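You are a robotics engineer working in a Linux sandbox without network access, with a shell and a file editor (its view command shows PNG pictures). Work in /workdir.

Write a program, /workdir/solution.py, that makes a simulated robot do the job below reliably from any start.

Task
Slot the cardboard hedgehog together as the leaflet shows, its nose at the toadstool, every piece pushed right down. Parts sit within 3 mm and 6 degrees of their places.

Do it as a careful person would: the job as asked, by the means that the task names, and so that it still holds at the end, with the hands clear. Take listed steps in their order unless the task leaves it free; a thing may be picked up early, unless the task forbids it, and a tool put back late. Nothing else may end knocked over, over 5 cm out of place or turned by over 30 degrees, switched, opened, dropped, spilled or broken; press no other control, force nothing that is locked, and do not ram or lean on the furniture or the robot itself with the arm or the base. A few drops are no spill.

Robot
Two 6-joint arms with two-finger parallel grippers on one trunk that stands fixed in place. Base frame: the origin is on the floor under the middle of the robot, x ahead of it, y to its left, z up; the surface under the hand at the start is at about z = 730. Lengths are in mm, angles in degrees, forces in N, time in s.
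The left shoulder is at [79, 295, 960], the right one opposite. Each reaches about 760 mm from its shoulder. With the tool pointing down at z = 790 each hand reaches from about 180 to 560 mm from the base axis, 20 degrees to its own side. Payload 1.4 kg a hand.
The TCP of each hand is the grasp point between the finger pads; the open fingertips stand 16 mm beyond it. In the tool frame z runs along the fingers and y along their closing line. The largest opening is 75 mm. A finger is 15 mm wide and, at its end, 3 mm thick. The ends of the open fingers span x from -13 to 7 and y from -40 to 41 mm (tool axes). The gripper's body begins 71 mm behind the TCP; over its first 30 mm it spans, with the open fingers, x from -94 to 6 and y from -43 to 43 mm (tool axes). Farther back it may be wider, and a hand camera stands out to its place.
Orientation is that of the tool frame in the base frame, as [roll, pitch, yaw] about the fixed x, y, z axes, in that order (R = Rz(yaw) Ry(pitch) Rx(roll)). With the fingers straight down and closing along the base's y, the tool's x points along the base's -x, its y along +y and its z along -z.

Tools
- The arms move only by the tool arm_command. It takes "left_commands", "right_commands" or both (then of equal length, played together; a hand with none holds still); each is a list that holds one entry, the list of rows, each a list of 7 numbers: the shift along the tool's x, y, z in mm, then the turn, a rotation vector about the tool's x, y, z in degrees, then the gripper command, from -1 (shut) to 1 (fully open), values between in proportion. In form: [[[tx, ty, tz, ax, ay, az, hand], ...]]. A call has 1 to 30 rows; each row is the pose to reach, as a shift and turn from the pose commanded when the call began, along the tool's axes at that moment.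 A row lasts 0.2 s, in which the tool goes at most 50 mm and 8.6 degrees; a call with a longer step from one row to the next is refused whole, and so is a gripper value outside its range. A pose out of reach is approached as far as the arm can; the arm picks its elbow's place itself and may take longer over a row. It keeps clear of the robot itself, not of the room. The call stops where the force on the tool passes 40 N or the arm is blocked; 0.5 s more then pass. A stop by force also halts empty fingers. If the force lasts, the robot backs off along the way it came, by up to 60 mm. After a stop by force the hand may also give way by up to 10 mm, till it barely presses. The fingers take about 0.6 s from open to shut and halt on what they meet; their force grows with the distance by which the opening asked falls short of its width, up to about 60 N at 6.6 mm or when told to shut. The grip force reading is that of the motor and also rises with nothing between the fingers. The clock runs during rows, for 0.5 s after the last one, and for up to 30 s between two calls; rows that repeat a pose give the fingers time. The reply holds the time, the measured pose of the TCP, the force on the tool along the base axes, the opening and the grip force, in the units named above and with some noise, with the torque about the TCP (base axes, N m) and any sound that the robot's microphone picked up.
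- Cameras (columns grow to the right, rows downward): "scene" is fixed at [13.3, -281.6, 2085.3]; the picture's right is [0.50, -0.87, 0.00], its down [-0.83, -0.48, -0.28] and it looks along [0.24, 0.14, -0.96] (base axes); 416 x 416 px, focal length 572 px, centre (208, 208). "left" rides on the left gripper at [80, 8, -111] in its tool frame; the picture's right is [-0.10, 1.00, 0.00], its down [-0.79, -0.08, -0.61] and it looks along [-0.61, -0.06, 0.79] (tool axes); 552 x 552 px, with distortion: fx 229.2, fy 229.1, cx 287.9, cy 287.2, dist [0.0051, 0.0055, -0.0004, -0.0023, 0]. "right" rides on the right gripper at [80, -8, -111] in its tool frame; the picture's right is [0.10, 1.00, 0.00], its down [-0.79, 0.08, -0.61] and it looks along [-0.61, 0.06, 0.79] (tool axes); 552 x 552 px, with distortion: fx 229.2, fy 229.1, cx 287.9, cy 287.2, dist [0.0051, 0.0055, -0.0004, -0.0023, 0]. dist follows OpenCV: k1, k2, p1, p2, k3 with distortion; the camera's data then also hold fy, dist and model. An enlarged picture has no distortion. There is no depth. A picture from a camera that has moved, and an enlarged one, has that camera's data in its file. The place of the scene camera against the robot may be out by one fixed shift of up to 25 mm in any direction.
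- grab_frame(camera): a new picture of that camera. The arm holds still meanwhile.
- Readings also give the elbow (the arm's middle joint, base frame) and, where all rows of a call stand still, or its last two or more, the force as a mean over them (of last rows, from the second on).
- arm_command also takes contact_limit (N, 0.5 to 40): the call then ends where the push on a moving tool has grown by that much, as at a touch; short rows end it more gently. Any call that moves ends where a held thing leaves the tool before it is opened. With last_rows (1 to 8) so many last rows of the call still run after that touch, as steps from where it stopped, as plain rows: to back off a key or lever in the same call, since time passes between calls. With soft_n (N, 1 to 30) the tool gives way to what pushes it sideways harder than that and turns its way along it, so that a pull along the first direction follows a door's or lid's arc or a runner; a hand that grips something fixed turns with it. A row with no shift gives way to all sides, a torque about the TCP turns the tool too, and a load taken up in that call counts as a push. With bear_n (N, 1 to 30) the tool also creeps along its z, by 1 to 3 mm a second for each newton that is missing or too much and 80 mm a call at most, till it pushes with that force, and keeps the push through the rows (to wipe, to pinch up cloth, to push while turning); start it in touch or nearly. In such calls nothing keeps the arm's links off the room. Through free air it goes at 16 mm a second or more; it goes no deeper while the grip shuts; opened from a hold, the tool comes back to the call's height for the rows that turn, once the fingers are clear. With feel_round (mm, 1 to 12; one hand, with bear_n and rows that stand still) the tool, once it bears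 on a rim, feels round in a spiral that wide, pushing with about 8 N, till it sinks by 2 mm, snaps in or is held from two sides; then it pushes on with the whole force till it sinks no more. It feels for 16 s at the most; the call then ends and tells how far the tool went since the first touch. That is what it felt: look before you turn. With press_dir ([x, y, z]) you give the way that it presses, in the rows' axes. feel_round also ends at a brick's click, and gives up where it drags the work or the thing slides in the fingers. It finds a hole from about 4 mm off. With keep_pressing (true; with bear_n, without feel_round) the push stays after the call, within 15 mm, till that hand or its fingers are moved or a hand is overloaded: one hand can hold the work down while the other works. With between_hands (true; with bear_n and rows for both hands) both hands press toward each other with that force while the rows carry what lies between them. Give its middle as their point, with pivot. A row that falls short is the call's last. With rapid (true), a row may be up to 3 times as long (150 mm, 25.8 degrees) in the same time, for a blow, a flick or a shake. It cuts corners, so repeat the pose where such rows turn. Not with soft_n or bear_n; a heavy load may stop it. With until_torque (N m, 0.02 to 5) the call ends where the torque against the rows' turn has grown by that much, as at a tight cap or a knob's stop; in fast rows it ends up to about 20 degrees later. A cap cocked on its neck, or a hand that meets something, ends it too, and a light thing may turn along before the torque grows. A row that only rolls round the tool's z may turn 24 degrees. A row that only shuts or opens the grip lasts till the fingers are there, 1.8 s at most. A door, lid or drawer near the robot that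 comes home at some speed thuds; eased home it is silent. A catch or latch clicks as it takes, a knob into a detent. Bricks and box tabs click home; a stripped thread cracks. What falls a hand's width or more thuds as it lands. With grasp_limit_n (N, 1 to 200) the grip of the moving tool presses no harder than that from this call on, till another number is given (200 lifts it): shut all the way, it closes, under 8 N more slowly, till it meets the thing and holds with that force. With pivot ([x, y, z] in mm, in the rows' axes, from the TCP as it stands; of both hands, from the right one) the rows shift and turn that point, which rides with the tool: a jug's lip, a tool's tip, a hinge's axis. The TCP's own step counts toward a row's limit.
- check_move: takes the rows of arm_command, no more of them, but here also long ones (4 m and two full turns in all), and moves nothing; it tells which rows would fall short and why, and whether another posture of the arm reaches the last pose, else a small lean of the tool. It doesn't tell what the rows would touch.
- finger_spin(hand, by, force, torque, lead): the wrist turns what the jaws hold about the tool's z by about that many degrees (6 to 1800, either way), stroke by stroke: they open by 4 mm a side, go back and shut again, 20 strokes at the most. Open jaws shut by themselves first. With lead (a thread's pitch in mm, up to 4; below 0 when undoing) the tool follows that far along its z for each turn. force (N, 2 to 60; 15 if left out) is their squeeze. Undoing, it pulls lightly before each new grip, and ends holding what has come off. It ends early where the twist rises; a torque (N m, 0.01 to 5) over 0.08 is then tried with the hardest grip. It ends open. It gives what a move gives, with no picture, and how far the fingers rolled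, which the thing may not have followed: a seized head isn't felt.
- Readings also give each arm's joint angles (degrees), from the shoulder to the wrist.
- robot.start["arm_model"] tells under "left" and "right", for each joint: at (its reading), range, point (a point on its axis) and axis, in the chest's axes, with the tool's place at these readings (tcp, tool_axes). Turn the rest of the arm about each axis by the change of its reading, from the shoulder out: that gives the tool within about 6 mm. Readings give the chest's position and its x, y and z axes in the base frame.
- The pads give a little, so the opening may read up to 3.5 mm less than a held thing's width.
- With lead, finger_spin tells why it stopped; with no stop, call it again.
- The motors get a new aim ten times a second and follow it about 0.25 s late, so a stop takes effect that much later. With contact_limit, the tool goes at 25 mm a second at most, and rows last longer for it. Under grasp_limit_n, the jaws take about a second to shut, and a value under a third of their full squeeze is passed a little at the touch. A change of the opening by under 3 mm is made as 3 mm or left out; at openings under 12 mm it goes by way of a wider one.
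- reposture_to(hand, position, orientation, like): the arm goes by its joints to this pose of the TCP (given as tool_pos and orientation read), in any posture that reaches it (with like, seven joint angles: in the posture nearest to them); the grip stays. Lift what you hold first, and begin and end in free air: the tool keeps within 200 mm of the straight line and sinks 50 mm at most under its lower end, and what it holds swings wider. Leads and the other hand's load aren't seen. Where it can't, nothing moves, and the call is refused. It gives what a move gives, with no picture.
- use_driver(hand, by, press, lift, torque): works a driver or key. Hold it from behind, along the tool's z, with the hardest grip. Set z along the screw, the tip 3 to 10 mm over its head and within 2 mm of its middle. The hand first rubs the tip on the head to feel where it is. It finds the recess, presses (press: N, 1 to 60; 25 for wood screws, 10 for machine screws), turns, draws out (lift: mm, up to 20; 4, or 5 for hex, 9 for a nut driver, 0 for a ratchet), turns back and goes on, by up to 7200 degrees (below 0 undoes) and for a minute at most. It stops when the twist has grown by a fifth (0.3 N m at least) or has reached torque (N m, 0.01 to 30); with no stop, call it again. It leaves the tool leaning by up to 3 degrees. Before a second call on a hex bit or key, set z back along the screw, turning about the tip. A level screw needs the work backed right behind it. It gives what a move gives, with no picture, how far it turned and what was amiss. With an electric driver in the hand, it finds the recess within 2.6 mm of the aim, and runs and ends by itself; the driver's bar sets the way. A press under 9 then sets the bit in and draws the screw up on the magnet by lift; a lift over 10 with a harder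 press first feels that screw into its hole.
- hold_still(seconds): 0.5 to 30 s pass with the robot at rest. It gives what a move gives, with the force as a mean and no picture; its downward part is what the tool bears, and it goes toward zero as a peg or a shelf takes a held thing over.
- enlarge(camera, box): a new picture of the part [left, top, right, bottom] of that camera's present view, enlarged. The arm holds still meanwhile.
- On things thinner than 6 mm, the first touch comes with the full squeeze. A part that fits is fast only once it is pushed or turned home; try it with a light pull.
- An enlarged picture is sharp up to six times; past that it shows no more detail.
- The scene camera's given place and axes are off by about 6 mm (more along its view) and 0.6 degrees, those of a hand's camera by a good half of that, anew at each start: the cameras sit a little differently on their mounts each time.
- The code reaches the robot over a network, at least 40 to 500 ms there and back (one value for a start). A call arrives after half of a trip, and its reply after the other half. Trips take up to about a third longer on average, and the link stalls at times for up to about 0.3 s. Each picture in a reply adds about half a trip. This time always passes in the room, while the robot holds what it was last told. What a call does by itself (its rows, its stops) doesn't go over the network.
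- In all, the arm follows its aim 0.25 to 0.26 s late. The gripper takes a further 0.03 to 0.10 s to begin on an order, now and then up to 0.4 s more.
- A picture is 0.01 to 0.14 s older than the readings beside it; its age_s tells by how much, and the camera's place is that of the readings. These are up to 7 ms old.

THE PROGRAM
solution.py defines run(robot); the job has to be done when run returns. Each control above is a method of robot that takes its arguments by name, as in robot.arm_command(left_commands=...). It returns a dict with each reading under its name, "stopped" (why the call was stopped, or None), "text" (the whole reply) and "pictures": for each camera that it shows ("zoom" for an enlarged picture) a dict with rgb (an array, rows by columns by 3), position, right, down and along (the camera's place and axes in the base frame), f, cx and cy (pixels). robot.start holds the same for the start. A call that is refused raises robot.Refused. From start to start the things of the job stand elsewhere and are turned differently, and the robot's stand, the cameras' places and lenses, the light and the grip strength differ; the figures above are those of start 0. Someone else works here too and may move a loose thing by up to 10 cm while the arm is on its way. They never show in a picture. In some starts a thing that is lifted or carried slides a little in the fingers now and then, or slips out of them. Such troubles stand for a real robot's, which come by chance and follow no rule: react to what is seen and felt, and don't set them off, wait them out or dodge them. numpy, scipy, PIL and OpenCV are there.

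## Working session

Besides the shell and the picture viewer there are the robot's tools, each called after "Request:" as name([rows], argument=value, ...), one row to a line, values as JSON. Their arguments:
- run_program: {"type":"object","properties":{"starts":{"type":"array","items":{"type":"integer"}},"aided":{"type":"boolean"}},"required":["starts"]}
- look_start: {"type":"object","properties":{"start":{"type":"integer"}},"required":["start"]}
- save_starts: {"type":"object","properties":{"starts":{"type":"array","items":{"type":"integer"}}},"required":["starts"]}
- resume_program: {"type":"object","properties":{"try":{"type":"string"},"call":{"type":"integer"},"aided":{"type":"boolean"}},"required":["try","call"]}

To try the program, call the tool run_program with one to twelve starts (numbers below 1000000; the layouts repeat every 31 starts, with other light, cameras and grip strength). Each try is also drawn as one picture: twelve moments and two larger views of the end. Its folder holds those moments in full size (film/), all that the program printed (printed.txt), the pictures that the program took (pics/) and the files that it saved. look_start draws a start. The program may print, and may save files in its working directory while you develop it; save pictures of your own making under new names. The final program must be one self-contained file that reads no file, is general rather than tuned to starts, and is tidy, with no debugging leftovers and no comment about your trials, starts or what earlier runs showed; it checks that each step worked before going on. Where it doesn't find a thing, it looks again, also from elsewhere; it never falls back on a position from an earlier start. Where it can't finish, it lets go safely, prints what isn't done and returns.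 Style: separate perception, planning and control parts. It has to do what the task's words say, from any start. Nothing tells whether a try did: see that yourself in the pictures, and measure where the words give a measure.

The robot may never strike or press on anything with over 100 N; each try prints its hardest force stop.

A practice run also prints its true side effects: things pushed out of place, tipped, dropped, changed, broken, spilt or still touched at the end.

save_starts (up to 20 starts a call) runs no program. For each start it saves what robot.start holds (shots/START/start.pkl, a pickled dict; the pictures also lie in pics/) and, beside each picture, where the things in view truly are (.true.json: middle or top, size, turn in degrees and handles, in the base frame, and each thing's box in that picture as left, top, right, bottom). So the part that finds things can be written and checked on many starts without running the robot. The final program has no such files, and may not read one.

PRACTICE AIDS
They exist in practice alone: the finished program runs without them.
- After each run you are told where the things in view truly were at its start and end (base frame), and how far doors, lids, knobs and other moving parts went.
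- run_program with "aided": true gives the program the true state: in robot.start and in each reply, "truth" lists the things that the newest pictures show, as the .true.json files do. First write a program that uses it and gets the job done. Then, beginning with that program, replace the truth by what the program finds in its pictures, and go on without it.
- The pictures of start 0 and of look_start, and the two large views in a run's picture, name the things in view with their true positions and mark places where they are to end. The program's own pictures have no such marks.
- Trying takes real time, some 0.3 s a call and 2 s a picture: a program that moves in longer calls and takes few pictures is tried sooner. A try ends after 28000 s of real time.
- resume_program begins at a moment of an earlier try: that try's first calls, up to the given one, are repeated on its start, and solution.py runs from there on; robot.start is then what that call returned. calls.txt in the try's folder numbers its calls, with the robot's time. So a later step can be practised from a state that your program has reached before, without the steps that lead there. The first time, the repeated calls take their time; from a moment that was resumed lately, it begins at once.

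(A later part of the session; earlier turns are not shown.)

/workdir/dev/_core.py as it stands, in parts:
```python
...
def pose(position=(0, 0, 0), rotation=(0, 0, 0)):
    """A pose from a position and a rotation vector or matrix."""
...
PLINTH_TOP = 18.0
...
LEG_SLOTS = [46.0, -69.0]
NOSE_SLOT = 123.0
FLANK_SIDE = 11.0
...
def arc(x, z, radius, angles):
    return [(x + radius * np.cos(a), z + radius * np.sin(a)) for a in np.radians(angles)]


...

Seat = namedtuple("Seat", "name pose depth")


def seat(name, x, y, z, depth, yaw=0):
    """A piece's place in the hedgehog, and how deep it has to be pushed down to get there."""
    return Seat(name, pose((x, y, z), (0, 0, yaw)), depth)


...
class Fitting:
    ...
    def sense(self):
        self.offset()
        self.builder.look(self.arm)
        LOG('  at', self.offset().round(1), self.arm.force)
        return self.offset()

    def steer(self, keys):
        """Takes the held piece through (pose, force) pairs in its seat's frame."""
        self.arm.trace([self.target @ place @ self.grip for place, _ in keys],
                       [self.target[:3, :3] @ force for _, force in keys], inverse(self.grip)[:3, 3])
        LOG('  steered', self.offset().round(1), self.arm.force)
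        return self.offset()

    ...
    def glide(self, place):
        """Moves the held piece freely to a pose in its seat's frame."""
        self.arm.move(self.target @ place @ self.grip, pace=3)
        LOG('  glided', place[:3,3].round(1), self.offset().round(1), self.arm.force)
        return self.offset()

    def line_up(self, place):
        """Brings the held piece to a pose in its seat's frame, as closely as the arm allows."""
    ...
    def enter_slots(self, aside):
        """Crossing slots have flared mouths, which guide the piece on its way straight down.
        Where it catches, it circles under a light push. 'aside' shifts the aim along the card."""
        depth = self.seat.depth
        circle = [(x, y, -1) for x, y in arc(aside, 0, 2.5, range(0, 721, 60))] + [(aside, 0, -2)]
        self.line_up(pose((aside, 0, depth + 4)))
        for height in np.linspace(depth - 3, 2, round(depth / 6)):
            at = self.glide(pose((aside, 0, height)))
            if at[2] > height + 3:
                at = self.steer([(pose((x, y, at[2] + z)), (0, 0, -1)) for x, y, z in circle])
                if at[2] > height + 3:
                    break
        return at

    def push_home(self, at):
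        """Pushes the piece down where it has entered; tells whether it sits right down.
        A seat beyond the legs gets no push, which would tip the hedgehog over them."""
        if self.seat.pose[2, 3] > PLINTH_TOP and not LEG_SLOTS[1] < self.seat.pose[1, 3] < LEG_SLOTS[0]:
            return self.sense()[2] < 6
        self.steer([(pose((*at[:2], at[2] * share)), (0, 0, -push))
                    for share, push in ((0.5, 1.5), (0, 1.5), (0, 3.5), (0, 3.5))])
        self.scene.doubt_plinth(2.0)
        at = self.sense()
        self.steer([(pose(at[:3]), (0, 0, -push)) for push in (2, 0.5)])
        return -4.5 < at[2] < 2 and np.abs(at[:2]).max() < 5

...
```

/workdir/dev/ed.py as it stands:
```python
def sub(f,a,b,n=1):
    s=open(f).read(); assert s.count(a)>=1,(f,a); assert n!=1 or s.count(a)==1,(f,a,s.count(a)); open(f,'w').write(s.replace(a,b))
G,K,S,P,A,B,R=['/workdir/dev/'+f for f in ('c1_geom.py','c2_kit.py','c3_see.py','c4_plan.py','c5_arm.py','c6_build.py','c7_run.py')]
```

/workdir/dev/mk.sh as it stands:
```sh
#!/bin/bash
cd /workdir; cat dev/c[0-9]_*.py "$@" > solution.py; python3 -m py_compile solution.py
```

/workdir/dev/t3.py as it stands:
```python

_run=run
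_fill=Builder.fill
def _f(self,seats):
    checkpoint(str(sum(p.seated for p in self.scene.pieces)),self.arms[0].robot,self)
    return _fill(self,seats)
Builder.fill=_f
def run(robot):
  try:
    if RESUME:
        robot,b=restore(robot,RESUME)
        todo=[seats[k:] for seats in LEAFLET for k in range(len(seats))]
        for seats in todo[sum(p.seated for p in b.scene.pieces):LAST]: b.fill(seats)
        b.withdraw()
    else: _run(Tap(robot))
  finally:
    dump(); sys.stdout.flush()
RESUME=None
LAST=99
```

```bash
cd /workdir; cat dev/c3_see.py
```

```text
# ======================================================================================
# Perception
# ======================================================================================


class View:
    """A picture with its lens; 'pose' is where the camera stood in the kit frame."""

    def __init__(self, picture):
        self.rgb = np.asarray(picture["rgb"], np.float32)
        axes = np.transpose([picture["right"], picture["down"], picture["along"]])
        self.reported = pose(picture["position"], squared_up(axes))
        self.pose = self.reported
        self.focal = np.array([picture["f"], picture.get("fy", picture["f"])])
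        self.centre = np.array([picture["cx"], picture["cy"]]) - 0.5
        self.distortion = np.array(picture.get("dist", np.zeros(5)), float)
        self.size = np.array(self.rgb.shape[1::-1])
        self.smooth = cv2.GaussianBlur(self.rgb, (0, 0), 1.2)

    def tint(self, gains):
        self.rgb, self.smooth = self.rgb * gains, self.smooth * gains

    def project(self, points, camera=None):
        """The pixels of points, and whether they lie in front of the lens."""
        local = carry(inverse(self.pose if camera is None else camera), points)
        depth = np.maximum(local[..., 2], 1.0)
        x, y = local[..., 0] / depth, local[..., 1] / depth
        k1, k2, p1, p2, k3 = self.distortion
        r2 = np.minimum(x * x + y * y, 6.0)
        radial = 1 + r2 * (k1 + r2 * (k2 + r2 * k3))
        bent = np.stack([x * radial + 2 * p1 * x * y + p2 * (r2 + 2 * x * x),
                         y * radial + p1 * (r2 + 2 * y * y) + 2 * p2 * x * y], -1)
        return bent * self.focal + self.centre, (local[..., 2] > 20) & (r2 < 4.5)

    def inside(self, pixels, margin):
        return ((pixels > margin) & (pixels < self.size - 1 - margin)).all(-1)

    def colours(self, points, sharp=False):
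        """The colours at points; black for those out of view."""
        pixels, ahead = self.project(points.reshape(-1, 3))
        colours = read_at(self.rgb if sharp else self.smooth, pixels) * (ahead & self.inside(pixels, 0))[:, None]
        return colours.reshape(points.shape)


def read_at(image, pixels):
    """The image's values at an array of pixels."""
    flat = np.asarray(pixels, np.float32).reshape(-1, 2)
    grid = np.zeros((len(flat) // 256 + 1, 256, 2), np.float32)
    grid.reshape(-1, 2)[:len(flat)] = flat
    values = cv2.remap(image, grid, None, cv2.INTER_LINEAR, borderMode=cv2.BORDER_REPLICATE)
    return values.reshape(-1, *image.shape[2:])[:len(flat)].reshape(pixels.shape[:-1] + image.shape[2:])


class Probes:
    """Colour profiles across projected edge samples; their offsets grow towards the edge's left."""
    PAD = 10

    def __init__(self, view, points, directions, reach, along=2):
        pixels, ahead = view.project(points)
        tangent = view.project(points + 0.1 * directions)[0] - pixels
        tangent /= np.linalg.norm(tangent, axis=1)[:, None] + 1e-9
        self.index = np.flatnonzero(ahead & view.inside(pixels, reach + 3))
        self.points, self.pixels, tangent = points[self.index], pixels[self.index], tangent[self.index]
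        self.normal = tangent[:, ::-1] * [1, -1]
        half = int(np.ceil(2 * reach)) + self.PAD
        self.offsets = np.arange(-half, half + 1) / 2
        across = self.pixels[:, None] + self.offsets[:, None] * self.normal[:, None]
        self.colours = np.mean([read_at(view.rgb, across + k * tangent[:, None]) for k in range(-along, along + 1)], 0)

    @staticmethod
    def slope(profiles):
        return 2 * gaussian_filter1d(profiles, 2.0, axis=1, order=1, mode="nearest")

    def best(self, score, peak):
        """The pixel of each profile's highest score, centred on the top of 'peak' there, and that score."""
        rows = np.arange(len(score))
        at = score[:, self.PAD:-self.PAD].argmax(1) + self.PAD
        strength = np.where((at > self.PAD) & (at < len(self.offsets) - self.PAD - 1), score[rows, at], 0)
        for _ in range(2):
            at = at + np.stack([peak[rows, at + k] for k in (-1, 0, 1)]).argmax(0) - 1
        before, top, after = (peak[rows, at + k] for k in (-1, 0, 1))
        fine = np.clip(0.5 * (before - after) / np.minimum(before - 2 * top + after, -1e-9), -1, 1)
        return self.pixels + (self.offsets[at] + 0.5 * fine)[:, None] * self.normal, strength

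    def steps(self):
        """Steps from dark to bright."""
        green = self.colours[..., 1]
        slope = self.slope(green) / (green.mean(1, keepdims=True) + 15)
        return self.best(slope, slope)

    def lines(self):
        """Thin bright lines."""
        bright = self.colours.sum(2)
        slope = self.slope(bright) / (bright.mean(1, keepdims=True) + 20)
        ridge = -2 * np.gradient(slope, axis=1)
        return self.best(ridge - 0.5 * np.abs(slope), ridge)

    def borders(self, colour, shading):
        """Places where a material of this colour ends; 'shading' weighs a change of brightness."""
        change = self.slope(self.colours) / (0.5 * (colour + self.colours.mean(1, keepdims=True)) + 15)
        change = colour_size(change, shading)
        member = likeness(self.colours, colour, shading)
        return self.best((np.roll(member, -5, 1) - np.roll(member, 5, 1)) * np.sqrt(change), change)


def colour_size(change, shading):
    """The size of a relative change of colour, with the change of brightness weighted apart."""
    level = change.mean(-1)
    return np.sqrt(((change - level[..., None]) ** 2).sum(-1) + (shading * level) ** 2)


def likeness(colours, colour, shading):
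    """From 1 for the same material down to 0."""
    return np.exp(-0.5 * (colour_size(np.log((colours + 15) / (colour + 15)), shading) / 0.16) ** 2)


def robust_fit(residuals, count, scale, spread, start=None, rounds=5):
    """Gauss-Newton with a Cauchy loss of the given scale, held to zero by priors of the given spread.
    Gives the parameters, the residuals and the parameters' covariance."""
    x = np.zeros(count) if start is None else np.array(start, float)
    prior = np.diag(1 / np.square(spread)) if np.ndim(spread) == 1 else np.linalg.inv(spread)
    r = residuals(x)
    jacobian = np.stack([(residuals(x + 0.01 * unit) - r) / 0.01 for unit in np.eye(count)], 1)
    for _ in range(rounds):
        weighted = jacobian.T / (1 + (r / scale) ** 2) / scale ** 2
        information = weighted @ jacobian + prior
        x = x - np.linalg.solve(information, weighted @ r + prior @ x)
        r = residuals(x)
    return x, r, np.linalg.inv(information)


def is_plinth(rgb):
    red, green, blue = np.moveaxis(rgb, -1, 0)
    return (green > 1.2 * red) & (green > 1.45 * blue) & (green > 45)


def is_mat(rgb):
    red, green, blue = np.moveaxis(rgb, -1, 0)
    return (green > 1.1 * red) & (blue > 0.85 * red) & (green < 1.6 * blue) & (green > 20)


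def is_ground(rgb):
    return is_plinth(rgb) | is_mat(rgb)


Fix = namedtuple("Fix", "camera plinth spread rim_count grid_count rim_agreement grid_agreement")


def slid(place, step):
    """A pose shifted by step[:2] on the mat and turned by step[2]."""
    return nudged(place, np.array([step[0], step[1], 0, 0, 0, step[2]]))


def level(place):
    """The pose on the mat that is nearest to a pose."""
    return slid(np.eye(4), [*place[:2, 3], np.degrees(np.arctan2(place[1, 0], place[0, 0]))])


def lattice(low, high, spacing, z):
    """Points in rows and columns on a level plane."""
    x, y = np.meshgrid(np.arange(low[0], high[0], spacing), np.arange(low[1], high[1], spacing))
    return np.stack([x, y, np.full_like(x, z, float)], -1)


def patches(mask, points):
    """For each connected patch of a mask over a lattice: the pose of its long axis, its length and its width."""
    count, labels = cv2.connectedComponents(mask.astype(np.uint8))
    for label in range(1, count):
        middle, sides, angle = cv2.minAreaRect(points[labels == label, :2].astype(np.float32))
        yield pose((*middle, 0), (0, 0, angle if sides[0] > sides[1] else angle + 90)), max(sides), min(sides)


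def spot_plinth(view, near):
    """The rough pose at which the plinth covers most green and least mat, turned as little as may be from 'near'."""
    points = lattice(near[:2, 3] - 400, near[:2, 3] + 400, 4, PLINTH_TOP)
    colours = view.colours(points)
    evidence = is_plinth(colours).astype(np.float32) - is_mat(colours)
    offsets, found = lattice((-152, -152), (153, 153), 4, 0), []
    for yaw in range(-90, 90, 4):
        rotation = turn((0, 0, yaw)) @ near[:3, :3]
        footprint = (np.abs(offsets @ rotation) <= PLINTH.high).all(-1).astype(np.float32)
        score = cv2.filter2D(evidence, -1, footprint / footprint.sum(), borderType=cv2.BORDER_CONSTANT)
        score -= np.linalg.norm(points - near[:3, 3], axis=-1) / 5000 + abs(yaw) / 3000
        found.append((score.max(), pose(points.reshape(-1, 3)[score.argmax()] * (1, 1, 0), rotation)))
    return max(found, key=lambda entry: entry[0])[1]


def white_balance(view):
    """The gains that undo a camera's colour cast, from a view whose pose is given from the bare plinth."""
    colours = view.colours(lattice((-50, -110), (50, 110), 5, PLINTH_TOP))
    return np.float32(PLINTH_COLOUR / np.median(colours[is_plinth(colours)], axis=0))


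def grid_crossing(view):
    """The crossing of the mat's lines that lies nearest to the origin."""
    points = lattice((-160, -200), (100, 200), 0.5, 0)
    colours = view.colours(points, sharp=True)
    bright = np.log(colours.sum(-1) + 30).astype(np.float32)
    on_mat = cv2.erode(is_mat(view.colours(points)).astype(np.uint8), np.ones((15, 15)))
    lines = (bright - cv2.GaussianBlur(bright, (0, 0), 5)) * on_mat
    phases = [lines.sum(axis).reshape(-1, 2 * MESH).sum(0).argmax() / 2 for axis in (0, 1)]
    return (np.array(phases) + MESH / 2) % MESH - MESH / 2


def agreement(directions, fitting):
    """The share of edge samples that fit, in the direction where it is worse. A few samples count for little."""
    along_x = np.abs(directions[:, 0]) > 0.5
    return min((fitting[part].sum() + 6) / (part.sum() + 6) for part in (along_x, ~along_x))


def fit_camera(view, guess, doubt, plinth, spread, blockers, use_grid=True):
    """Fits a view's pose to the mat's grid and the plinth's edges, and the plinth's pose along with it.
    The guess may be out by 'doubt' mm on the mat, the plinth by the standard errors 'spread' (x, y, turn)."""
    view.pose, eye = guess, guess[:3, 3]
    rim = [a[unblocked(eye, carry(plinth, PLINTH_EDGES[0]), blockers, 2.0 + min(spread[0], 1))] for a in PLINTH_EDGES]
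    distance = np.linalg.norm(GRID[0] - eye, axis=1)
    line_spacing = view.focal[0] * MESH * eye[2] / distance / np.linalg.norm(np.cross(GRID[0] - eye, GRID[1]), axis=1)
    near = (distance < min(1.7 * view.focal[0], 520)) & (line_spacing > 7) & use_grid
    near[near] = unblocked(eye, GRID[0][near], [*blockers, (PLINTH, plinth)], 2.5)
    grid = [a[near] for a in GRID]
    to_pixels = view.focal[0] / max(eye[2], 150)
    reaches = [r for r in (30, 18, 10, 6, 3.5) if r < 1.6 * doubt + 3 * spread[0]] + [2.2, 1.3]
    priors = np.r_[np.array([1, 1, 1, 0.25, 0.25, 0.25]) * max(doubt, 2) / 3, spread]
    step = np.zeros(9)
    for reach in reaches:
        place = slid(plinth, step[6:])
        edges = Probes(view, carry(place, rim[0]), rim[1] @ place[:3, :3].T, max(reach * to_pixels, 2))
        found, strength = edges.steps()
        on_rim = (strength > 0.035) & is_plinth(read_at(view.smooth, found + 3 * edges.normal))
        rim_points, seen = rim[0][edges.index][on_rim], [(found[on_rim], edges.normal[on_rim])]
        wanted = slice(None) if min(reach, doubt) < 7 else slice(0)
        lines = Probes(view, grid[0][wanted], grid[1][wanted], max(min(reach, doubt, 6) * to_pixels, 2))
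        found, strength = lines.lines()
        on_mat = np.all([is_mat(read_at(view.smooth, found + k * lines.normal)) for k in (-2, 2)], 0)
        on_grid = (strength > 0.008) & on_mat
        found, normal = joined(seen + [(found[on_grid], lines.normal[on_grid])])

        def residuals(s):
            points = np.r_[carry(slid(plinth, s[6:]), rim_points), lines.points[on_grid]]
            return ((view.project(points, nudged(guess, s[:6]))[0] - found) * normal).sum(1)

        step, r, covariance = robust_fit(residuals, 9, max(0.3, reach * to_pixels / 7), priors, step)
        view.pose = nudged(guess, step[:6])
    on_rim[on_rim], on_grid[on_grid] = np.split(np.abs(r) < 0.7, [len(rim_points)])
    bare = on_rim | np.all([is_ground(read_at(view.smooth, edges.pixels + k * edges.normal)) for k in (-7, -3, 3)], 0)
    return Fix(view.pose, slid(plinth, step[6:]), np.sqrt(np.diag(covariance)[6:]), on_rim.sum(), on_grid.sum(),
               agreement(rim[1][edges.index][bare], on_rim[bare]),
               agreement(grid[1][lines.index][on_mat], on_grid[on_mat]))


def is_sound(fix):
    return fix.rim_agreement > 0.6 and fix.grid_agreement > 0.35 and fix.grid_count + 0.7 * fix.rim_count > 30


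def camera_by_plinth(view, guess, doubt, plinth):
    """Fits a view's pose to the plinth alone, wherever in the picture that is."""
    view.pose = guess
    camera = plinth @ inverse(spot_plinth(view, plinth)) @ guess
    for reach in (doubt, doubt, 6):
        fix = fit_camera(view, camera, reach, plinth, np.full(3, 0.01), [], use_grid=False)
        camera = fix.camera
    return fix


def locate_camera(view, doubt, plinth, spread, blockers):
    """Finds a view's pose and the plinth's; gives None if the picture doesn't tell them. When the plinth
    is not where it was expected, either the camera is further out than thought or the plinth was moved."""
    guess = view.pose
    fix = fit_camera(view, guess, doubt, plinth, spread, blockers)
    if not is_sound(fix):
        camera = camera_by_plinth(view, guess, max(doubt, 8), plinth).camera
        moved = level(guess @ inverse(camera) @ plinth)
        others = [fit_camera(view, guess, doubt, moved, np.array([3, 3, 1.0]), blockers)] if doubt < 12 else []
        if np.linalg.norm(gap(guess, camera)[:3]) < 20 + 3 * doubt:
            others.insert(0, fit_camera(view, camera, 3, plinth, spread, blockers))
        LOG('   again', [(f.rim_count, f.grid_count, round(f.rim_agreement, 2), round(f.grid_agreement, 2)) for f in [fix]+others])
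        by_grid = fix if doubt < 8 and fix.grid_count > 100 and fix.grid_agreement > 0.6 else None
        better = [f for f in others if is_sound(f) and f.rim_count > fix.rim_count + 20 and f.grid_count > 60]
        fix = better[0] if better else by_grid
    view.pose = fix.camera if fix else guess
    return fix


def finger_edges(opening):
    """Samples on the outer outlines of both fingers, as a hand's own camera sees them."""
    parts = []
    for sign in (1, -1):
        corners = [(FINGER_FACE, sign * (opening / 2 + y), z) for y, z in FINGER_OUTLINE][::sign]
        parts += [samples(a, b, spacing, 0.1 * np.linalg.norm(np.subtract(a, b)))
                  for a, b, spacing in zip(corners, corners[1:], (0.15, 1.2, 1.2)[::sign])]
    return joined(parts)


def locate_fingers(shots, guess):
    """The hand's pose in its camera's frame, from pictures of the fingers at known openings."""
    step, spread = np.zeros(6), np.array([4, 4, 8, 0.4, 0.4, 0.4])
    for reach in (9, 5, 2.5, 1.2, 0.8):
        seen = []
        for view, opening in shots:
            view.pose = inverse(nudged(guess, step))
            points, directions = finger_edges(opening)
            pixels = reach * view.focal[0] / 145
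            probes = Probes(view, points, directions, pixels, along=1)
            found, strength = probes.steps()
            good = strength > 0.03
            seen.append((view, probes.points[good], found[good], probes.normal[good]))
        step, r, _ = robust_fit(
            lambda s: np.concatenate([((view.project(points, inverse(nudged(guess, s)))[0] - found) * normal).sum(1)
                                      for view, points, found, normal in seen]),
            6, max(0.5, pixels / 5), spread, step)
    return nudged(guess, step), np.sum(np.abs(r) < 1.0) / sum(len(finger_edges(w)[0]) for _, w in shots)


def piece_edges(slab, eye, spacing):
    """The outline samples of a piece as an eye in its frame sees them, the material on their left:
    those that bound its near face, and those that bound its cut edge against the background."""
    near = 1.0 if eye[1] > 0 else -1.0
    corners = np.insert(slab.outline, 1, 0, axis=1)
    ahead = np.roll(corners, -1, 0) - corners
    facing = (np.cross(ahead, (0, -1, 0)) * (eye - corners)).sum(1) > 0
    front, back = np.array([0, near * slab.half, 0]), np.array([0, -near * slab.half, 0])
    face, cut = [], []
    for k, (a, b) in enumerate(zip(corners, corners + ahead)):
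        if abs(eye[1]) > slab.half + 2:
            face.append(samples(a + front, b + front, spacing, 0.7))
        elif facing[k]:
            cut.append(samples(b + front, a + front, spacing, 0.7))
        if facing[k]:
            cut.append(samples(a + back, b + back, spacing, 0.7))
        if facing[k] != facing[k - 1] and np.cross(ahead[k - 1], ahead[k])[1] < 0:
            ends = (a + front, a + back) if facing[k] else (a + back, a + front)
            cut.append(samples(*ends, 0.8, 0.8))
    result = []
    for parts in (face, cut):
        points, directions = joined(parts) if parts else (np.zeros((0, 3)), np.zeros((0, 3)))
        towards = (eye - points) / np.linalg.norm(eye - points, axis=1)[:, None]
        clear = unblocked(eye, points + 1.5 * towards, [(slab, np.eye(4))], -0.3)
        clear &= np.linalg.norm(np.cross(directions, towards), axis=1) > 0.3
        result.append((points[clear], -near * directions[clear]))
    return result


def material_colour(view, points, directions, inset):
    """The typical colour a little way in from edge samples."""
    probes = Probes(view, points, directions, inset, along=0)
    if len(probes.points) < 4:
        return None
    return np.median(read_at(view.smooth, probes.pixels + inset * probes.normal), axis=0)


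def locate_piece(slab, sights, guess, spread):
    """Fits a piece's pose to its outline in pictures, given as (view, blockers) pairs. 'spread' tells how
    far it may be from the guess, along and about its own axes through its middle.
    Gives the pose and the share of the expected outline found in each picture."""
    middle = pose((slab.low + slab.high) / 2)

    def placed(s):
        return guess @ middle @ pose(s[:3], s[3:]) @ inverse(middle)

    size = np.linalg.norm(slab.high - slab.low) / 2
    doubt = 2.5 * (max(spread[:3]) + size * np.radians(max(spread[3:])))
    step = np.zeros(6)
    for reach in [r for r in (16, 10, 6, 3.5, 2.2) if r < doubt] + [1.4, 0.9, 0.9]:
        place, seen, expected = placed(step), [], []
        for number, (view, blockers) in enumerate(sights):
            eye = carry(inverse(place), view.pose[:3, 3])
            distance = np.linalg.norm(eye - middle[:3, 3])
            to_pixels = view.focal[0] / distance
            slant = abs(eye[1]) / distance
            expected.append(0)
            for (points, directions), is_face in zip(piece_edges(slab, eye, max(1.5, 3 / to_pixels)), (True, False)):
                width = 2 * slab.half * np.sqrt(1 - slant ** 2) if not is_face else 30 * slant
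                if width * to_pixels < 4 or (not is_face and reach > 4 and slant > 0.3):
                    continue
                world, along = carry(place, points), directions @ place[:3, :3].T
                free = unblocked(view.pose[:3, 3], world, blockers, 1.0)
                colour = material_colour(view, world[free], along[free], min(width / 2, max(3.0, reach)) * to_pixels)
                if colour is None:
                    continue
                pixels = max(2.0, (reach if slant > 0.3 else min(reach, 2.2)) * to_pixels)
                probes = Probes(view, world[free], along[free], pixels, along=1)
                found, strength = probes.borders(colour, 0.45 if is_face else 0.15)
                good = strength > 0.06
                expected[-1] += len(good)
                weight = 1 / max(0.4, pixels / 5, 0.15 * to_pixels)
                seen.append((view, points[free][probes.index][good], found[good], weight * probes.normal[good], number))
        if sum(len(s[1]) for s in seen) < 10:
            return guess, [0.0] * len(sights)
        step, r, _ = robust_fit(
            lambda s: np.concatenate([((view.project(carry(placed(s), points))[0] - found) * normal).sum(1)
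                                      for view, points, found, normal, _ in seen]),
            6, 1.0, np.array(spread, float), step)
    source = np.concatenate([np.full(len(s[1]), s[4]) for s in seen])
    shares = [np.sum(np.abs(r[source == k]) < 2) / max(count, 10) for k, count in enumerate(expected)]
    LOG.last = seen, r
    return placed(step), shares


def find_footprints(views, known):
    """Patches of the mat that no view shows bare, apart from the known things: (pose, length, width) of each."""
    points = lattice((-300, -420), (180, 420), 1, 10)
    bare = np.zeros(points.shape[:2], bool)
    for view in views:
        colours = view.colours(points)
        mat_colour = np.median(colours[is_mat(colours)], axis=0)
        bare |= is_mat(colours) & (likeness(colours, mat_colour, 0.08) > 0.9)
    bare = cv2.morphologyEx(bare.astype(np.uint8), cv2.MORPH_OPEN, np.ones((3, 3)))
    _, labels, sizes, _ = cv2.connectedComponentsWithStats(bare)
    mat = np.zeros_like(bare)
    cv2.fillConvexPoly(mat, cv2.convexHull(cv2.findNonZero((bare * (sizes[labels, 4] > 3000)).astype(np.uint8))), 1)
    covered = cv2.morphologyEx(cv2.erode(mat, np.ones((9, 9))) & ~bare, cv2.MORPH_OPEN, np.ones((7, 7)))
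    return [(place, length, width) for place, length, width in patches(covered, points)
            if 12 < length < 290 and 8 < width < 50
            and all(slab.distance(carry(inverse(at), raised(place, 6)[:3, 3])) > 3 for slab, at in known)]


def outline_scores(name, places, views):
    """How well a piece at each of some nearby places matches the pictures: of its colour inside, of others outside."""
    shape = SHAPES[name]
    points, directions = loop_samples(np.insert(shape.outline, 1, 0, axis=1), 4, 1.5)
    outward = np.cross(directions, (0, -1, 0))
    usable = points[:, 2] > 0.55 * shape.high[2]
    usable &= (shape.beside(points - 2.5 * outward) < -1.5) & (shape.beside(points + 3 * outward) > 2)
    points, outward = points[usable], outward[usable]
    scores = []
    for view in views:
        eye = carry(inverse(places[len(places) // 2]), view.pose[:3, 3])
        if abs(eye[1]) < 0.15 * np.linalg.norm(eye):
            continue
        near = np.array([0, np.sign(eye[1]) * shape.half, 0])
        beyond = np.where(((eye - points) * outward).sum(1, keepdims=True) > 0, -near, near)
        inside, outside = (view.colours(carry(places, part), sharp=True)
                           for part in (points + near - 2.5 * outward, points + beyond + 3 * outward))
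        colour = np.median(inside, axis=1, keepdims=True)
        match = (likeness(inside, colour, 0.3) * (1 - likeness(outside, colour, 0.3)) * outside.any(-1)).mean(1)
        scores.append(match * likeness(colour[:, 0], np.array(COLOURS[name]), 0.15))
    return np.sort(scores + [np.zeros(len(places))] * 3, axis=0)[-3:].mean(0)


def seen_through(name, places, views):
    """For a piece at each of some places, at how many points of its face a picture shows the mat instead."""
    points = carry(places, SHAPES[name].face_points(3, 1.5))
    return np.any([is_mat(view.colours(points)) for view in views], 0).sum(-1)


def match_piece(name, footprint, views):
    """The score of a piece that stands on a footprint, and its pose there.
    The wrong way round, it would hide mat that the pictures show bare."""
    place, length, width = footprint
    left, right = SHAPES[name].low[0], SHAPES[name].high[0]
    if abs(length - (right - left)) > 35:
        return 0, place
    ways = []
    for yaw in range(0, 180 if left == -right else 360, 180 if length > 1.5 * width else 90):
        standing = place @ pose(rotation=(0, 0, yaw)) @ pose((-(left + right) / 2, 0, 0))
        nearby = np.array([standing @ pose((x, y, 0)) for x in range(-8, 9, 2) for y in (-2, 0, 2)])
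        scores = outline_scores(name, nearby, views)
        if left != -right:  # The footprint of a lopsided piece misses its middle.
            standing = nearby[scores.argmax() // 3 * 3 + 1]
        ways.append((scores.max() * np.exp(-seen_through(name, nearby, views).min() / 20), scores.max(), standing))
    return max(ways, key=lambda way: way[0])[1:]


def recognise(names, sights, known, last_seen):
    """Finds the named pieces standing on the mat, apart from the known things; gives (name, pose) of each,
    and the footprints left over. In doubt a piece is where it was last seen. Its holder tells most exactly
    how it stands."""
    views = [view for view, _ in sights]
    footprints = find_footprints(views, known) if views else []
    table = [{name: match_piece(name, footprint, views) for name in set(names)} for footprint in footprints]
    scores = np.array([[row[name][0] for name in names] for row in table]).reshape(-1, len(names))
    stayed = np.array([[any(seen == name and same_spot(place, row[name][1]) for seen, place in last_seen)
                        for name in names] for row in table]).reshape(scores.shape)
    pairs = zip(*linear_sum_assignment(scores * (1 + 2 * stayed), maximize=True))
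    rough = [(names[k], table[i][names[k]][1]) for i, k in pairs if scores[i, k] > 0.12]
    found = []
    for name, place in rough:
        things = known + [(SHAPES[n], p) for n, p in rough] + [(HOLDERS[n], p) for n, p in rough if p is not place]
        spread = [1.5, 1, 0.1, 0.1, 0.1, min(1.5, 60 / HOLDERS[name].high[0])]
        blocked_sights = [(view, things + hands) for view, hands in sights]
        found.append((name, locate_piece(HOLDERS[name], blocked_sights, place, spread)[0]))
    return found, [spot for spot in footprints if not any(same_spot(spot[0], place) for _, place in found)]
```

```bash
cd /workdir; cat > dev/catch.py <<'E'
import sys,glob,re,numpy as np,collections
np.set_printoptions(suppress=True,linewidth=170)
C=collections.defaultdict(list); N=collections.Counter(); Y=collections.defaultdict(list)
for r in sys.argv[1:]:
  for d in sorted(glob.glob(f'runs/{r}_*')):
    k=0; last=None; name=None; fin=None
    for l in open(d+'/log.txt'):
        if l.startswith('====='): name=l[6:].split(' left')[0].split(' right')[0]; last=None
        m=re.match(r'  glided \[(.*?)\] \[(.*?)\]',l)
        if m:
            last=(float(m[1].split()[2]),np.array(m[2].split(),float)[:3])
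            if last[0]==2: fin=last[1]
        m=re.match(r'  steered \[(.*?)\]',l)
        if m and last and last[1][2]>last[0]+3 and name not in('leg arch','toadstool'):
            C[(k,name)].append((d[5:],last[0],last[1].tolist(),np.array(m[1].split(),float)[:3].tolist()))
        if m: last=None
        if l.startswith('SITS'):
            if fin is not None: Y[(k,name)].append(fin)
            N[(k,name)]+=1; k+=1; fin=None
for k in sorted(N):
    a=np.array(Y[k]).reshape(-1,3)
    print(k,N[k],'circles',len(C[k]), a.mean(0).round(1) if len(a) else '',a.std(0).round(1) if len(a) else '', a[:,2].max() if len(a) else '')
    if k[0]>=9 and k[0]<14:
        for c in C[k]: print('      ',c)
E
python3 dev/catch.py 034 035 039
```

```text
(0, 'leg arch') 36 circles 0   
(1, 'leg arch') 36 circles 0   
(2, 'flank') 36 circles 0 [-0.1 -0.1  2.3] [0.6 0.4 0.9] 4.2
(3, 'flank') 36 circles 0 [0.1 0.2 2. ] [0.4 0.4 1. ] 3.6
(4, 'brown rib') 36 circles 2 [0.1 0.1 2.3] [0.4 0.4 0.7] 3.6
(5, 'brown rib') 35 circles 0 [0.1 0.1 2.2] [0.5 0.5 1. ] 3.9
(6, 'red rib') 35 circles 1 [0.1 0.  2.2] [0.4 0.4 0.9] 3.6
(7, 'red rib') 35 circles 0 [0.1 0.1 2.2] [0.4 0.3 0.9] 4.1
(8, 'orange rib') 35 circles 2 [0.1 0.1 2.1] [0.4 0.4 0.9] 4.2
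(9, 'orange rib') 35 circles 0 [ 0.  -0.   1.9] [0.5 0.4 0.9] 4.4
(10, 'yellow rib') 35 circles 0 [0.1 0.  2.2] [0.4 0.4 0.7] 3.5
(11, 'yellow rib') 35 circles 0 [ 0.2 -0.1  2. ] [0.4 0.4 0.7] 3.4
(12, 'nose') 35 circles 4 [-0.2 -0.3  2.7] [0.6 0.5 1. ] 5.3
       ('034_start421', 16.0, [-0.5, -1.2, 19.5], [4.1, 1.1, 12.0])
       ('035_start778820', 9.0, [-1.1, -0.4, 12.9], [2.2, 1.6, 4.4])
       ('039_start230892', 2.0, [-1.5, -0.8, 5.3], [2.6, 0.1, -1.3])
       ('039_start485028', 16.0, [-0.3, -0.1, 19.1], [3.5, 0.3, 9.1])
(13, 'ears') 34 circles 0 [0.1 0.1 2.3] [0.4 0.5 0.7] 3.8
(14, 'toadstool') 34 circles 0   
(15, 'apple') 34 circles 5 [-0.1  0.1  2.2] [0.6 0.5 1.1] 5.1
```

```bash
cd /workdir && cp -r dev dev_bak_039 && cd dev && cat > e40.py <<'E'
from ed import *
sub(K,"NOSE_SLOT = 123.0","NOSE_SLOT = 124.0")
sub(K,'''Seat = namedtuple("Seat", "name pose depth")


def seat(name, x, y, z, depth, yaw=0):
    """A piece's place in the hedgehog, and how deep it has to be pushed down to get there."""
    return Seat(name, pose((x, y, z), (0, 0, yaw)), depth)
''','''Seat = namedtuple("Seat", "name pose depth overhang", defaults=[0])


def seat(name, x, y, z, depth, yaw=0):
    """A piece's place in the hedgehog, how deep it has to be pushed down to get there, and whether
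    the flanks carry it in front of the legs (1) or behind them (-1)."""
    overhang = (y > LEG_SLOTS[0]) - (y < LEG_SLOTS[1]) if z > PLINTH_TOP else 0
    return Seat(name, pose((x, y, z), (0, 0, yaw)), depth, overhang)
''')
sub(B,'''        """Crossing slots have flared mouths, which guide the piece on its way straight down.
        Where it catches, it circles under a light push. 'aside' shifts the aim along the card."""
        depth = self.seat.depth
        circle = [(x, y, -1) for x, y in arc(aside, 0, 2.5, range(0, 721, 60))] + [(aside, 0, -2)]
        self.line_up(pose((aside, 0, depth + 4)))
        for height in np.linspace(depth - 3, 2, round(depth / 6)):
            at = self.glide(pose((aside, 0, height)))
            if at[2] > height + 3:
                at = self.steer([(pose((x, y, at[2] + z)), (0, 0, -1)) for x, y, z in circle])
                if at[2] > height + 3:
                    break
        return at
''','''        """Crossing slots have flared mouths, which guide the piece on its way straight down. 'aside' shifts
        the aim along the card. Where the piece catches, it circles under a light push, but not on an overhang:
        there any push tips the hedgehog and carries the slot outward, so the aim lies a little that way."""
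        depth, outward = self.seat.depth, 0.6 * self.seat.overhang
        circle = [(x, y, -1) for x, y in arc(aside, 0, 2.5, range(0, 721, 60))] + [(aside, 0, -2)]
        self.line_up(pose((aside, outward, depth + 4)))
        for height in np.linspace(depth - 3, 2, round(depth / 6)):
            at = self.glide(pose((aside, outward, height)))
            if at[2] > height + 3 and self.seat.overhang:
                at = self.glide(pose((aside, outward, height)))
            elif at[2] > height + 3:
                at = self.steer([(pose((x, y, at[2] + z)), (0, 0, -1)) for x, y, z in circle])
            if at[2] > height + 3:
                break
        return at
''')
sub(B,'''        A seat beyond the legs gets no push, which would tip the hedgehog over them."""
        if self.seat.pose[2, 3] > PLINTH_TOP and not LEG_SLOTS[1] < self.seat.pose[1, 3] < LEG_SLOTS[0]:
            return self.sense()[2] < 6
''','''        On an overhang it only has to be well into its slots, and its own weight does the rest."""
        if self.seat.overhang:
            at = self.sense()
            return at[2] < 5 and abs(at[1]) < 2
''')
E
PYTHONPATH=. python3 e40.py; grep -n "Seat(" c*.py; cd ..; dev/mk.sh dev/h.py dev/t3.py; cat dev/c4_plan.py; python3 -c "
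import random; random.seed(); print([random.randrange(1000,1000000) for _ in range(11)])"
```

```text
c2_kit.py:165:    return Seat(name, pose((x, y, z), (0, 0, yaw)), depth, overhang)
c4_plan.py:42:        return Seat(name, inverse(self.plinth) @ place, HOLDER_HEIGHT)

# ======================================================================================
# Planning
# ======================================================================================

DOWN = np.diag([-1.0, 1, -1])
PAD = np.array([(x, 0, z) for x in (-4.5, 0.5, 5.5) for z in (15, 11, 7, 4)])
OPEN_TO_TAKE, OPEN_TO_LEAVE = 22.0, 12.0
FAR = 15.0
ARMS_APART = 35.0

Plan = namedtuple("Plan", "score piece seat arm grip")


class Piece:
    """One cardboard piece: its shape, where it is, and whether it has been seen right down in its seat."""

    def __init__(self, name, place):
        self.name, self.shape, self.pose = name, SHAPES[name], place
        self.seated = False


class Scene:
    """What is known of the things on the mat. The plinth is loose, and the seated pieces move with it."""

    def __init__(self):
        self.pieces, self.holders = [], []
        self.surroundings = [(block(260, 1000, 85), pose((-120, 0, 0)))]
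        self.plinth, self.plinth_spread = np.eye(4), None

    def on_mat(self, but=None):
        return self.holders + [(piece.shape, piece.pose) for piece in self.pieces if piece is not but]

    def things(self, but=None):
        return [(PLINTH, self.plinth)] + self.on_mat(but) + self.surroundings

    def empty_holders(self):
        return [(slab, place) for slab, place in self.holders
                if not any(same_spot(place, piece.pose) for piece in self.pieces)]

    def holder_seat(self, name, place):
        return Seat(name, inverse(self.plinth) @ place, HOLDER_HEIGHT)

    def missing(self):
        """The names of the pieces that the hedgehog still lacks."""
        return [seat.name for step in LEAFLET for seat in step][sum(piece.seated for piece in self.pieces):]

    def set_out(self, found):
        """Replaces the pieces that are not yet seated by those found, each of which stands in a holder."""
        self.pieces = [piece for piece in self.pieces if piece.seated] + [Piece(name, place) for name, place in found]
        self.holders += [(HOLDERS[name], place) for name, place in found
                         if not any(same_spot(place, at) for _, at in self.holders)]

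    def move_plinth(self, place, spread):
        for piece in self.pieces:
            if piece.seated:
                piece.pose = place @ inverse(self.plinth) @ piece.pose
        self.plinth, self.plinth_spread = place, np.hypot(spread, [0.08, 0.08, 0.04])

    def doubt_plinth(self, distance):
        self.plinth_spread = np.hypot(self.plinth_spread, np.array([1, 1, 0.4]) * distance)


def facing(position, yaw=0.0, tilt=0.0):
    """A hand that points down, tilted forward by 'tilt' towards the heading 'yaw'."""
    return pose(position, turn((0, 0, yaw)) @ turn((0, -tilt, 0)) @ DOWN)


def clearance(points, things):
    """How far each set of points in a stack keeps from the mat, the leaflet behind it and the things, up to FAR."""
    result = np.minimum(np.minimum(points[..., 2], 115 - 0.9 * points[..., 0] + 0.42 * points[..., 2]), FAR)
    flat, nearest = points.reshape(-1, 3), result.reshape(-1)
    for slab, place in things:
        corners = carry(place, np.stack(np.meshgrid(*zip(slab.low - FAR, slab.high + FAR)), -1).reshape(-1, 3))
        near = np.flatnonzero(flat[:, 2] < corners[:, 2].max())
        near = near[((flat[near] > corners.min(0)) & (flat[near] < corners.max(0))).all(1)]
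        nearest[near] = np.minimum(nearest[near], slab.distance(carry(inverse(place), flat[near])))
    return result.min(-1)


def arms_gap(arm, joints, other, other_joints):
    """For each posture of one arm, the least distance to any of the other arm's postures."""
    (a, a_radii), (b, b_radii) = arm.balls(joints), other.balls(other_joints)
    b, b_radii = b.reshape(-1, 3), np.tile(b_radii, b.size // 3 // len(b_radii))
    return (np.linalg.norm(a[..., None, :] - b, axis=-1) - a_radii[:, None] - b_radii).min((-1, -2))


def grips_on(shape, tilts):
    """Hand poses in a piece's frame with the pads just fully on its faces, and how awkward each is."""
    middle = shape.face_points(2, 0).mean(0)
    offsets = np.array([0, -1, 1, -2, 2, -3, 3]) * (4 if shape.high[0] < 100 else 14)
    depths = np.arange(-140.0, 10)
    grips, costs = [], []
    for yaw in (0, 180):
        for tilt in tilts:
            through = facing(middle, yaw, tilt)
            for offset in offsets:
                pads = PAD + np.stack([0 * depths + offset, 0 * depths, depths], 1)[:, None]
                covered = (shape.beside(carry(through, pads)) < -0.3).all(1)
                if covered.any():
                    grips.append(through @ pose((offset, 0, depths[covered.argmax()] + 1)))
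                    aside = abs(carry(grips[-1], PAD.mean(0))[0] - middle[0])
                    costs.append(0.04 * abs(tilt - 10) + 6 * aside / shape.high[0])
    return np.array(grips), np.array(costs)


def plan_fitting(piece, seat, plinth, arms, things):
    """The best arm and grip to take a piece from where it stands to a seat, either way round if it is symmetric."""
    grips, costs = grips_on(piece.shape, range(-20, 51, 5))
    room_to_take = clearance(carry(piece.pose @ grips, hand_points(OPEN_TO_TAKE)), things)
    ways = [seat] if seat.name == "flank" else [seat, seat._replace(pose=seat.pose @ pose(rotation=(0, 0, 180)))]
    plans = [Plan(-np.inf, piece, seat, None, None)]
    for way in ways:
        target = plinth @ way.pose
        room = np.minimum(room_to_take, clearance(carry(target @ grips, hand_points(OPEN_TO_LEAVE)), things))
        usable = np.flatnonzero(room > 0.5)
        stations = [piece.pose, raised(piece.pose, 35), target, raised(target, seat.depth + 15)]
        swing = np.linalg.norm(gap(piece.pose, target)[3:])
        for arm in arms if len(usable) else ():
            ease = arm.posture(np.array(stations)[:, None] @ grips[usable])[1].min(0)
            across = max(0, -arm.outward * (arm.calibration.kit @ piece.pose)[1, 3])
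            merit = np.minimum(ease, 15) + ease / 50 + 2 * np.minimum(room[usable], 3.5)
            score = merit - costs[usable] - swing / 90 - across / 40
            plans.append(Plan(score.max(), piece, way, arm, grips[usable[score.argmax()]]))
    return max(plans, key=lambda plan: plan.score)


def plan_step(pieces, seats, arms, scene):
    """Shares out the pieces of one step of the leaflet among its seats."""
    table = {}
    for k, seat in enumerate(seats):
        earlier = [(SHAPES[s.name], scene.plinth @ s.pose) for s in seats[:k]]
        for piece in pieces:
            table[piece, k] = plan_fitting(piece, seat, scene.plinth, arms, scene.things(but=piece) + earlier)
    choices = [[table[piece, k] for k, piece in enumerate(order)]
               for order in permutations(pieces, min(len(pieces), len(seats)))]
    return max(choices, key=lambda plans: min(p.score for p in plans) + 0.1 * sum(p.score for p in plans))


def plan_detour(plan, arms, scene):
    """Where no grip reaches both a piece and its seat with ease: the plan to stand the piece in an empty holder
    first, from which one does. None if that is no better."""
    piece, things = plan.piece, scene.things(but=plan.piece)
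    best, least = None, plan.score + 4
    for slab, place in scene.empty_holders() if plan.score < 14 else ():
        if slab.high[0] < piece.shape.high[0] + 15:
            onward = plan_fitting(Piece(piece.name, place), plan.seat, scene.plinth, arms, things)
            if onward.score > least:
                first = plan_fitting(piece, scene.holder_seat(piece.name, place), scene.plinth, arms, things)
                if first.score > least:
                    best, least = first, min(first.score, onward.score)
    return best


def joint_path(corners, spacing=3.0):
    """Postures in even steps from the first corner through the others."""
    path = [corners[0]]
    for a, b in zip(corners, corners[1:]):
        count = int(np.ceil(np.abs(b - a).max() / spacing))
        path += [a + (b - a) * k / count for k in range(1, count + 1)]


def plan_route(arm, goal, body, things, other):
    """A way through joint space to the posture 'goal' that keeps the points 'body', which ride on the hand,
    clear of the things, and the arm clear of the other one. None if there is no such way."""
    ends = np.array([arm.joints, goal])
    hands = arm.hand_at(ends)
    end_room = clearance(carry(hands, body), things)
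    least_gap = min(ARMS_APART, arms_gap(arm, ends, other, other.joints).min() - 5)
    best = None
    for height in [-np.inf, *range(90, 331, 30)]:
        lifts = np.maximum(height - hands[:, 2, 3], 0)
        above = arm.posture(np.array([raised(hand, lift) for hand, lift in zip(hands, lifts)]), ends)[0]
        path = joint_path([ends[0], *above, goal], 1.5)
        along = arm.hand_at(path)
        apart = np.linalg.norm(along[:, None, :2, 3] - hands[:, :2, 3], axis=-1)
        wanted = np.minimum(FAR - 1, (end_room - 1.5 + 0.2 * apart).min(1))
        lack = max((wanted - clearance(carry(along, body), things)).max(),
                   least_gap - arms_gap(arm, path, other, other.joints).min())
        if lack <= 0:
            return path
        if lack < 6 and (best is None or lack < best[0]):
            best = lack, path


def looking_at(point, heading, elevation, distance):
    """The hand whose camera sees a point in the clear part of its picture, beside the fingers."""
    hand = facing((0, 0, 0), heading, 90 - elevation - 12)
    sight = turn((0, 0, heading)) @ turn((0, elevation, 0))[:, 0]
    hand[:3, 3] = point - distance * sight - hand[:3, :3] @ (80, 0, -111)
    return hand


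def plan_overview(arm, point, elevation):
    """The posture from which an arm looks down on a point, as nearly at the given elevation as it can."""
    options = [(heading, elevation + steeper, distance) for heading in range(-45, 46, 15)
               for steeper in (6, 0, -6, -12, -18) for distance in (370, 330)]
    postures, ease = arm.posture(np.array([looking_at(np.asarray(point, float), *option) for option in options]))
    cost = np.abs(np.array(options) - (0, elevation, 370)) @ [0.02, 0.1, 0.01]
    return postures[(np.minimum(ease, 5) - cost).argmax()]


def plan_posts(arm, subjects, things, other, other_postures):
    """Postures from which an arm sees the faces of the subjects, (shape, pose, blockers), the best first.
    Each comes with the worth of its view, from 0 (edge-on or hidden) to 1."""
    middle = np.mean([carry(place, (shape.low + shape.high) / 2) for shape, place, _ in subjects], 0)
    hands = np.array([looking_at(middle, heading, elevation, distance)
                      for heading in range(-120, 121, 15) for elevation in (35, 45, 55) for distance in (270, 350)])
    postures, ease = arm.posture(hands)
    room = arms_gap(arm, postures, other, other_postures)
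    usable = (ease > 5) & (room > ARMS_APART) & (hands[:, 2, 3] > 150)
    posts = []
    for hand, posture, free in zip(hands[usable], postures[usable], room[usable]):
        if clearance(carry(hand, hand_points(0)), things) < FAR:
            continue
        eye = carry(hand, (80, 0, -111))
        worth = []
        for shape, place, blockers in subjects:
            local = carry(inverse(place), eye)
            rim = shape.rim_points(8) + (0, np.sign(local[1]) * shape.half, 0)
            slant = abs(local[1]) / np.linalg.norm(local)
            worth.append(np.sqrt(unblocked(eye, carry(place, rim), blockers, 0.5).mean()) * min(slant, 0.6) / 0.6)
        cost = np.linalg.norm(eye - middle) / 1500 + np.abs(posture - arm.joints).max() / 600 + max(60 - free, 0) / 200
        posts.append((min(worth) + 0.3 * np.mean(worth) - cost, posture, min(worth)))
    return [post[1:] for post in sorted(posts, key=lambda post: -post[0])]

[66166, 916035, 414965, 359552, 83673, 667707, 462181, 530622, 239178, 244250, 175496]
```

```bash
cd /workdir/dev && cat > e41.py <<'E'
from ed import *
sub(K,'''Seat = namedtuple("Seat", "name pose depth overhang", defaults=[0])


def seat(name, x, y, z, depth, yaw=0):
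    """A piece's place in the hedgehog, how deep it has to be pushed down to get there, and whether
    the flanks carry it in front of the legs (1) or behind them (-1)."""
    overhang = (y > LEG_SLOTS[0]) - (y < LEG_SLOTS[1]) if z > PLINTH_TOP else 0
    return Seat(name, pose((x, y, z), (0, 0, yaw)), depth, overhang)
''','''Seat = namedtuple("Seat", "name pose depth")


def seat(name, x, y, z, depth, yaw=0):
    """A piece's place in the hedgehog, and how deep it has to be pushed down to get there."""
    return Seat(name, pose((x, y, z), (0, 0, yaw)), depth)


def overhang(place):
    """Which way along its own y a place on the flanks lies beyond the legs: 1, -1, or 0 if it is between them."""
    return round(place[1, 1]) * np.sign(place[1, 3] - np.clip(place[1, 3], *sorted(LEG_SLOTS)))
''')
sub(B,"0.6 * self.seat.overhang","0.6 * overhang(self.seat.pose)")
sub(B,"if at[2] > height + 3 and self.seat.overhang:","if at[2] > height + 3 and outward:")
sub(B,"        if self.seat.overhang:\n","        if self.seat.pose[2, 3] > PLINTH_TOP and overhang(self.seat.pose):\n")
E
PYTHONPATH=. python3 e41.py; cd ..; dev/mk.sh dev/h.py dev/t3.py; python3 -c "
import solution as s
for st in s.LEAFLET:
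    for x in st: print(x.name, x.pose[1,3], s.overhang(x.pose), s.overhang(x.pose@s.pose(rotation=(0,0,180))))
"
```

```text
leg arch 46.0 0.0 -0.0
leg arch -69.0 0.0 -0.0
flank 0.0 0.0 0.0
flank 0.0 0.0 0.0
brown rib -11.5 0.0 -0.0
brown rib -34.5 0.0 -0.0
red rib 11.5 0.0 -0.0
red rib -57.5 0.0 -0.0
orange rib 34.5 0.0 -0.0
orange rib -80.5 -1.0 1.0
yellow rib 57.5 1.0 -1.0
yellow rib -103.5 -1.0 1.0
nose 124.0 1.0 -1.0
ears 80.5 1.0 -1.0
toadstool 112.0 0.0 0.0
apple -23.0 0.0 0.0
```

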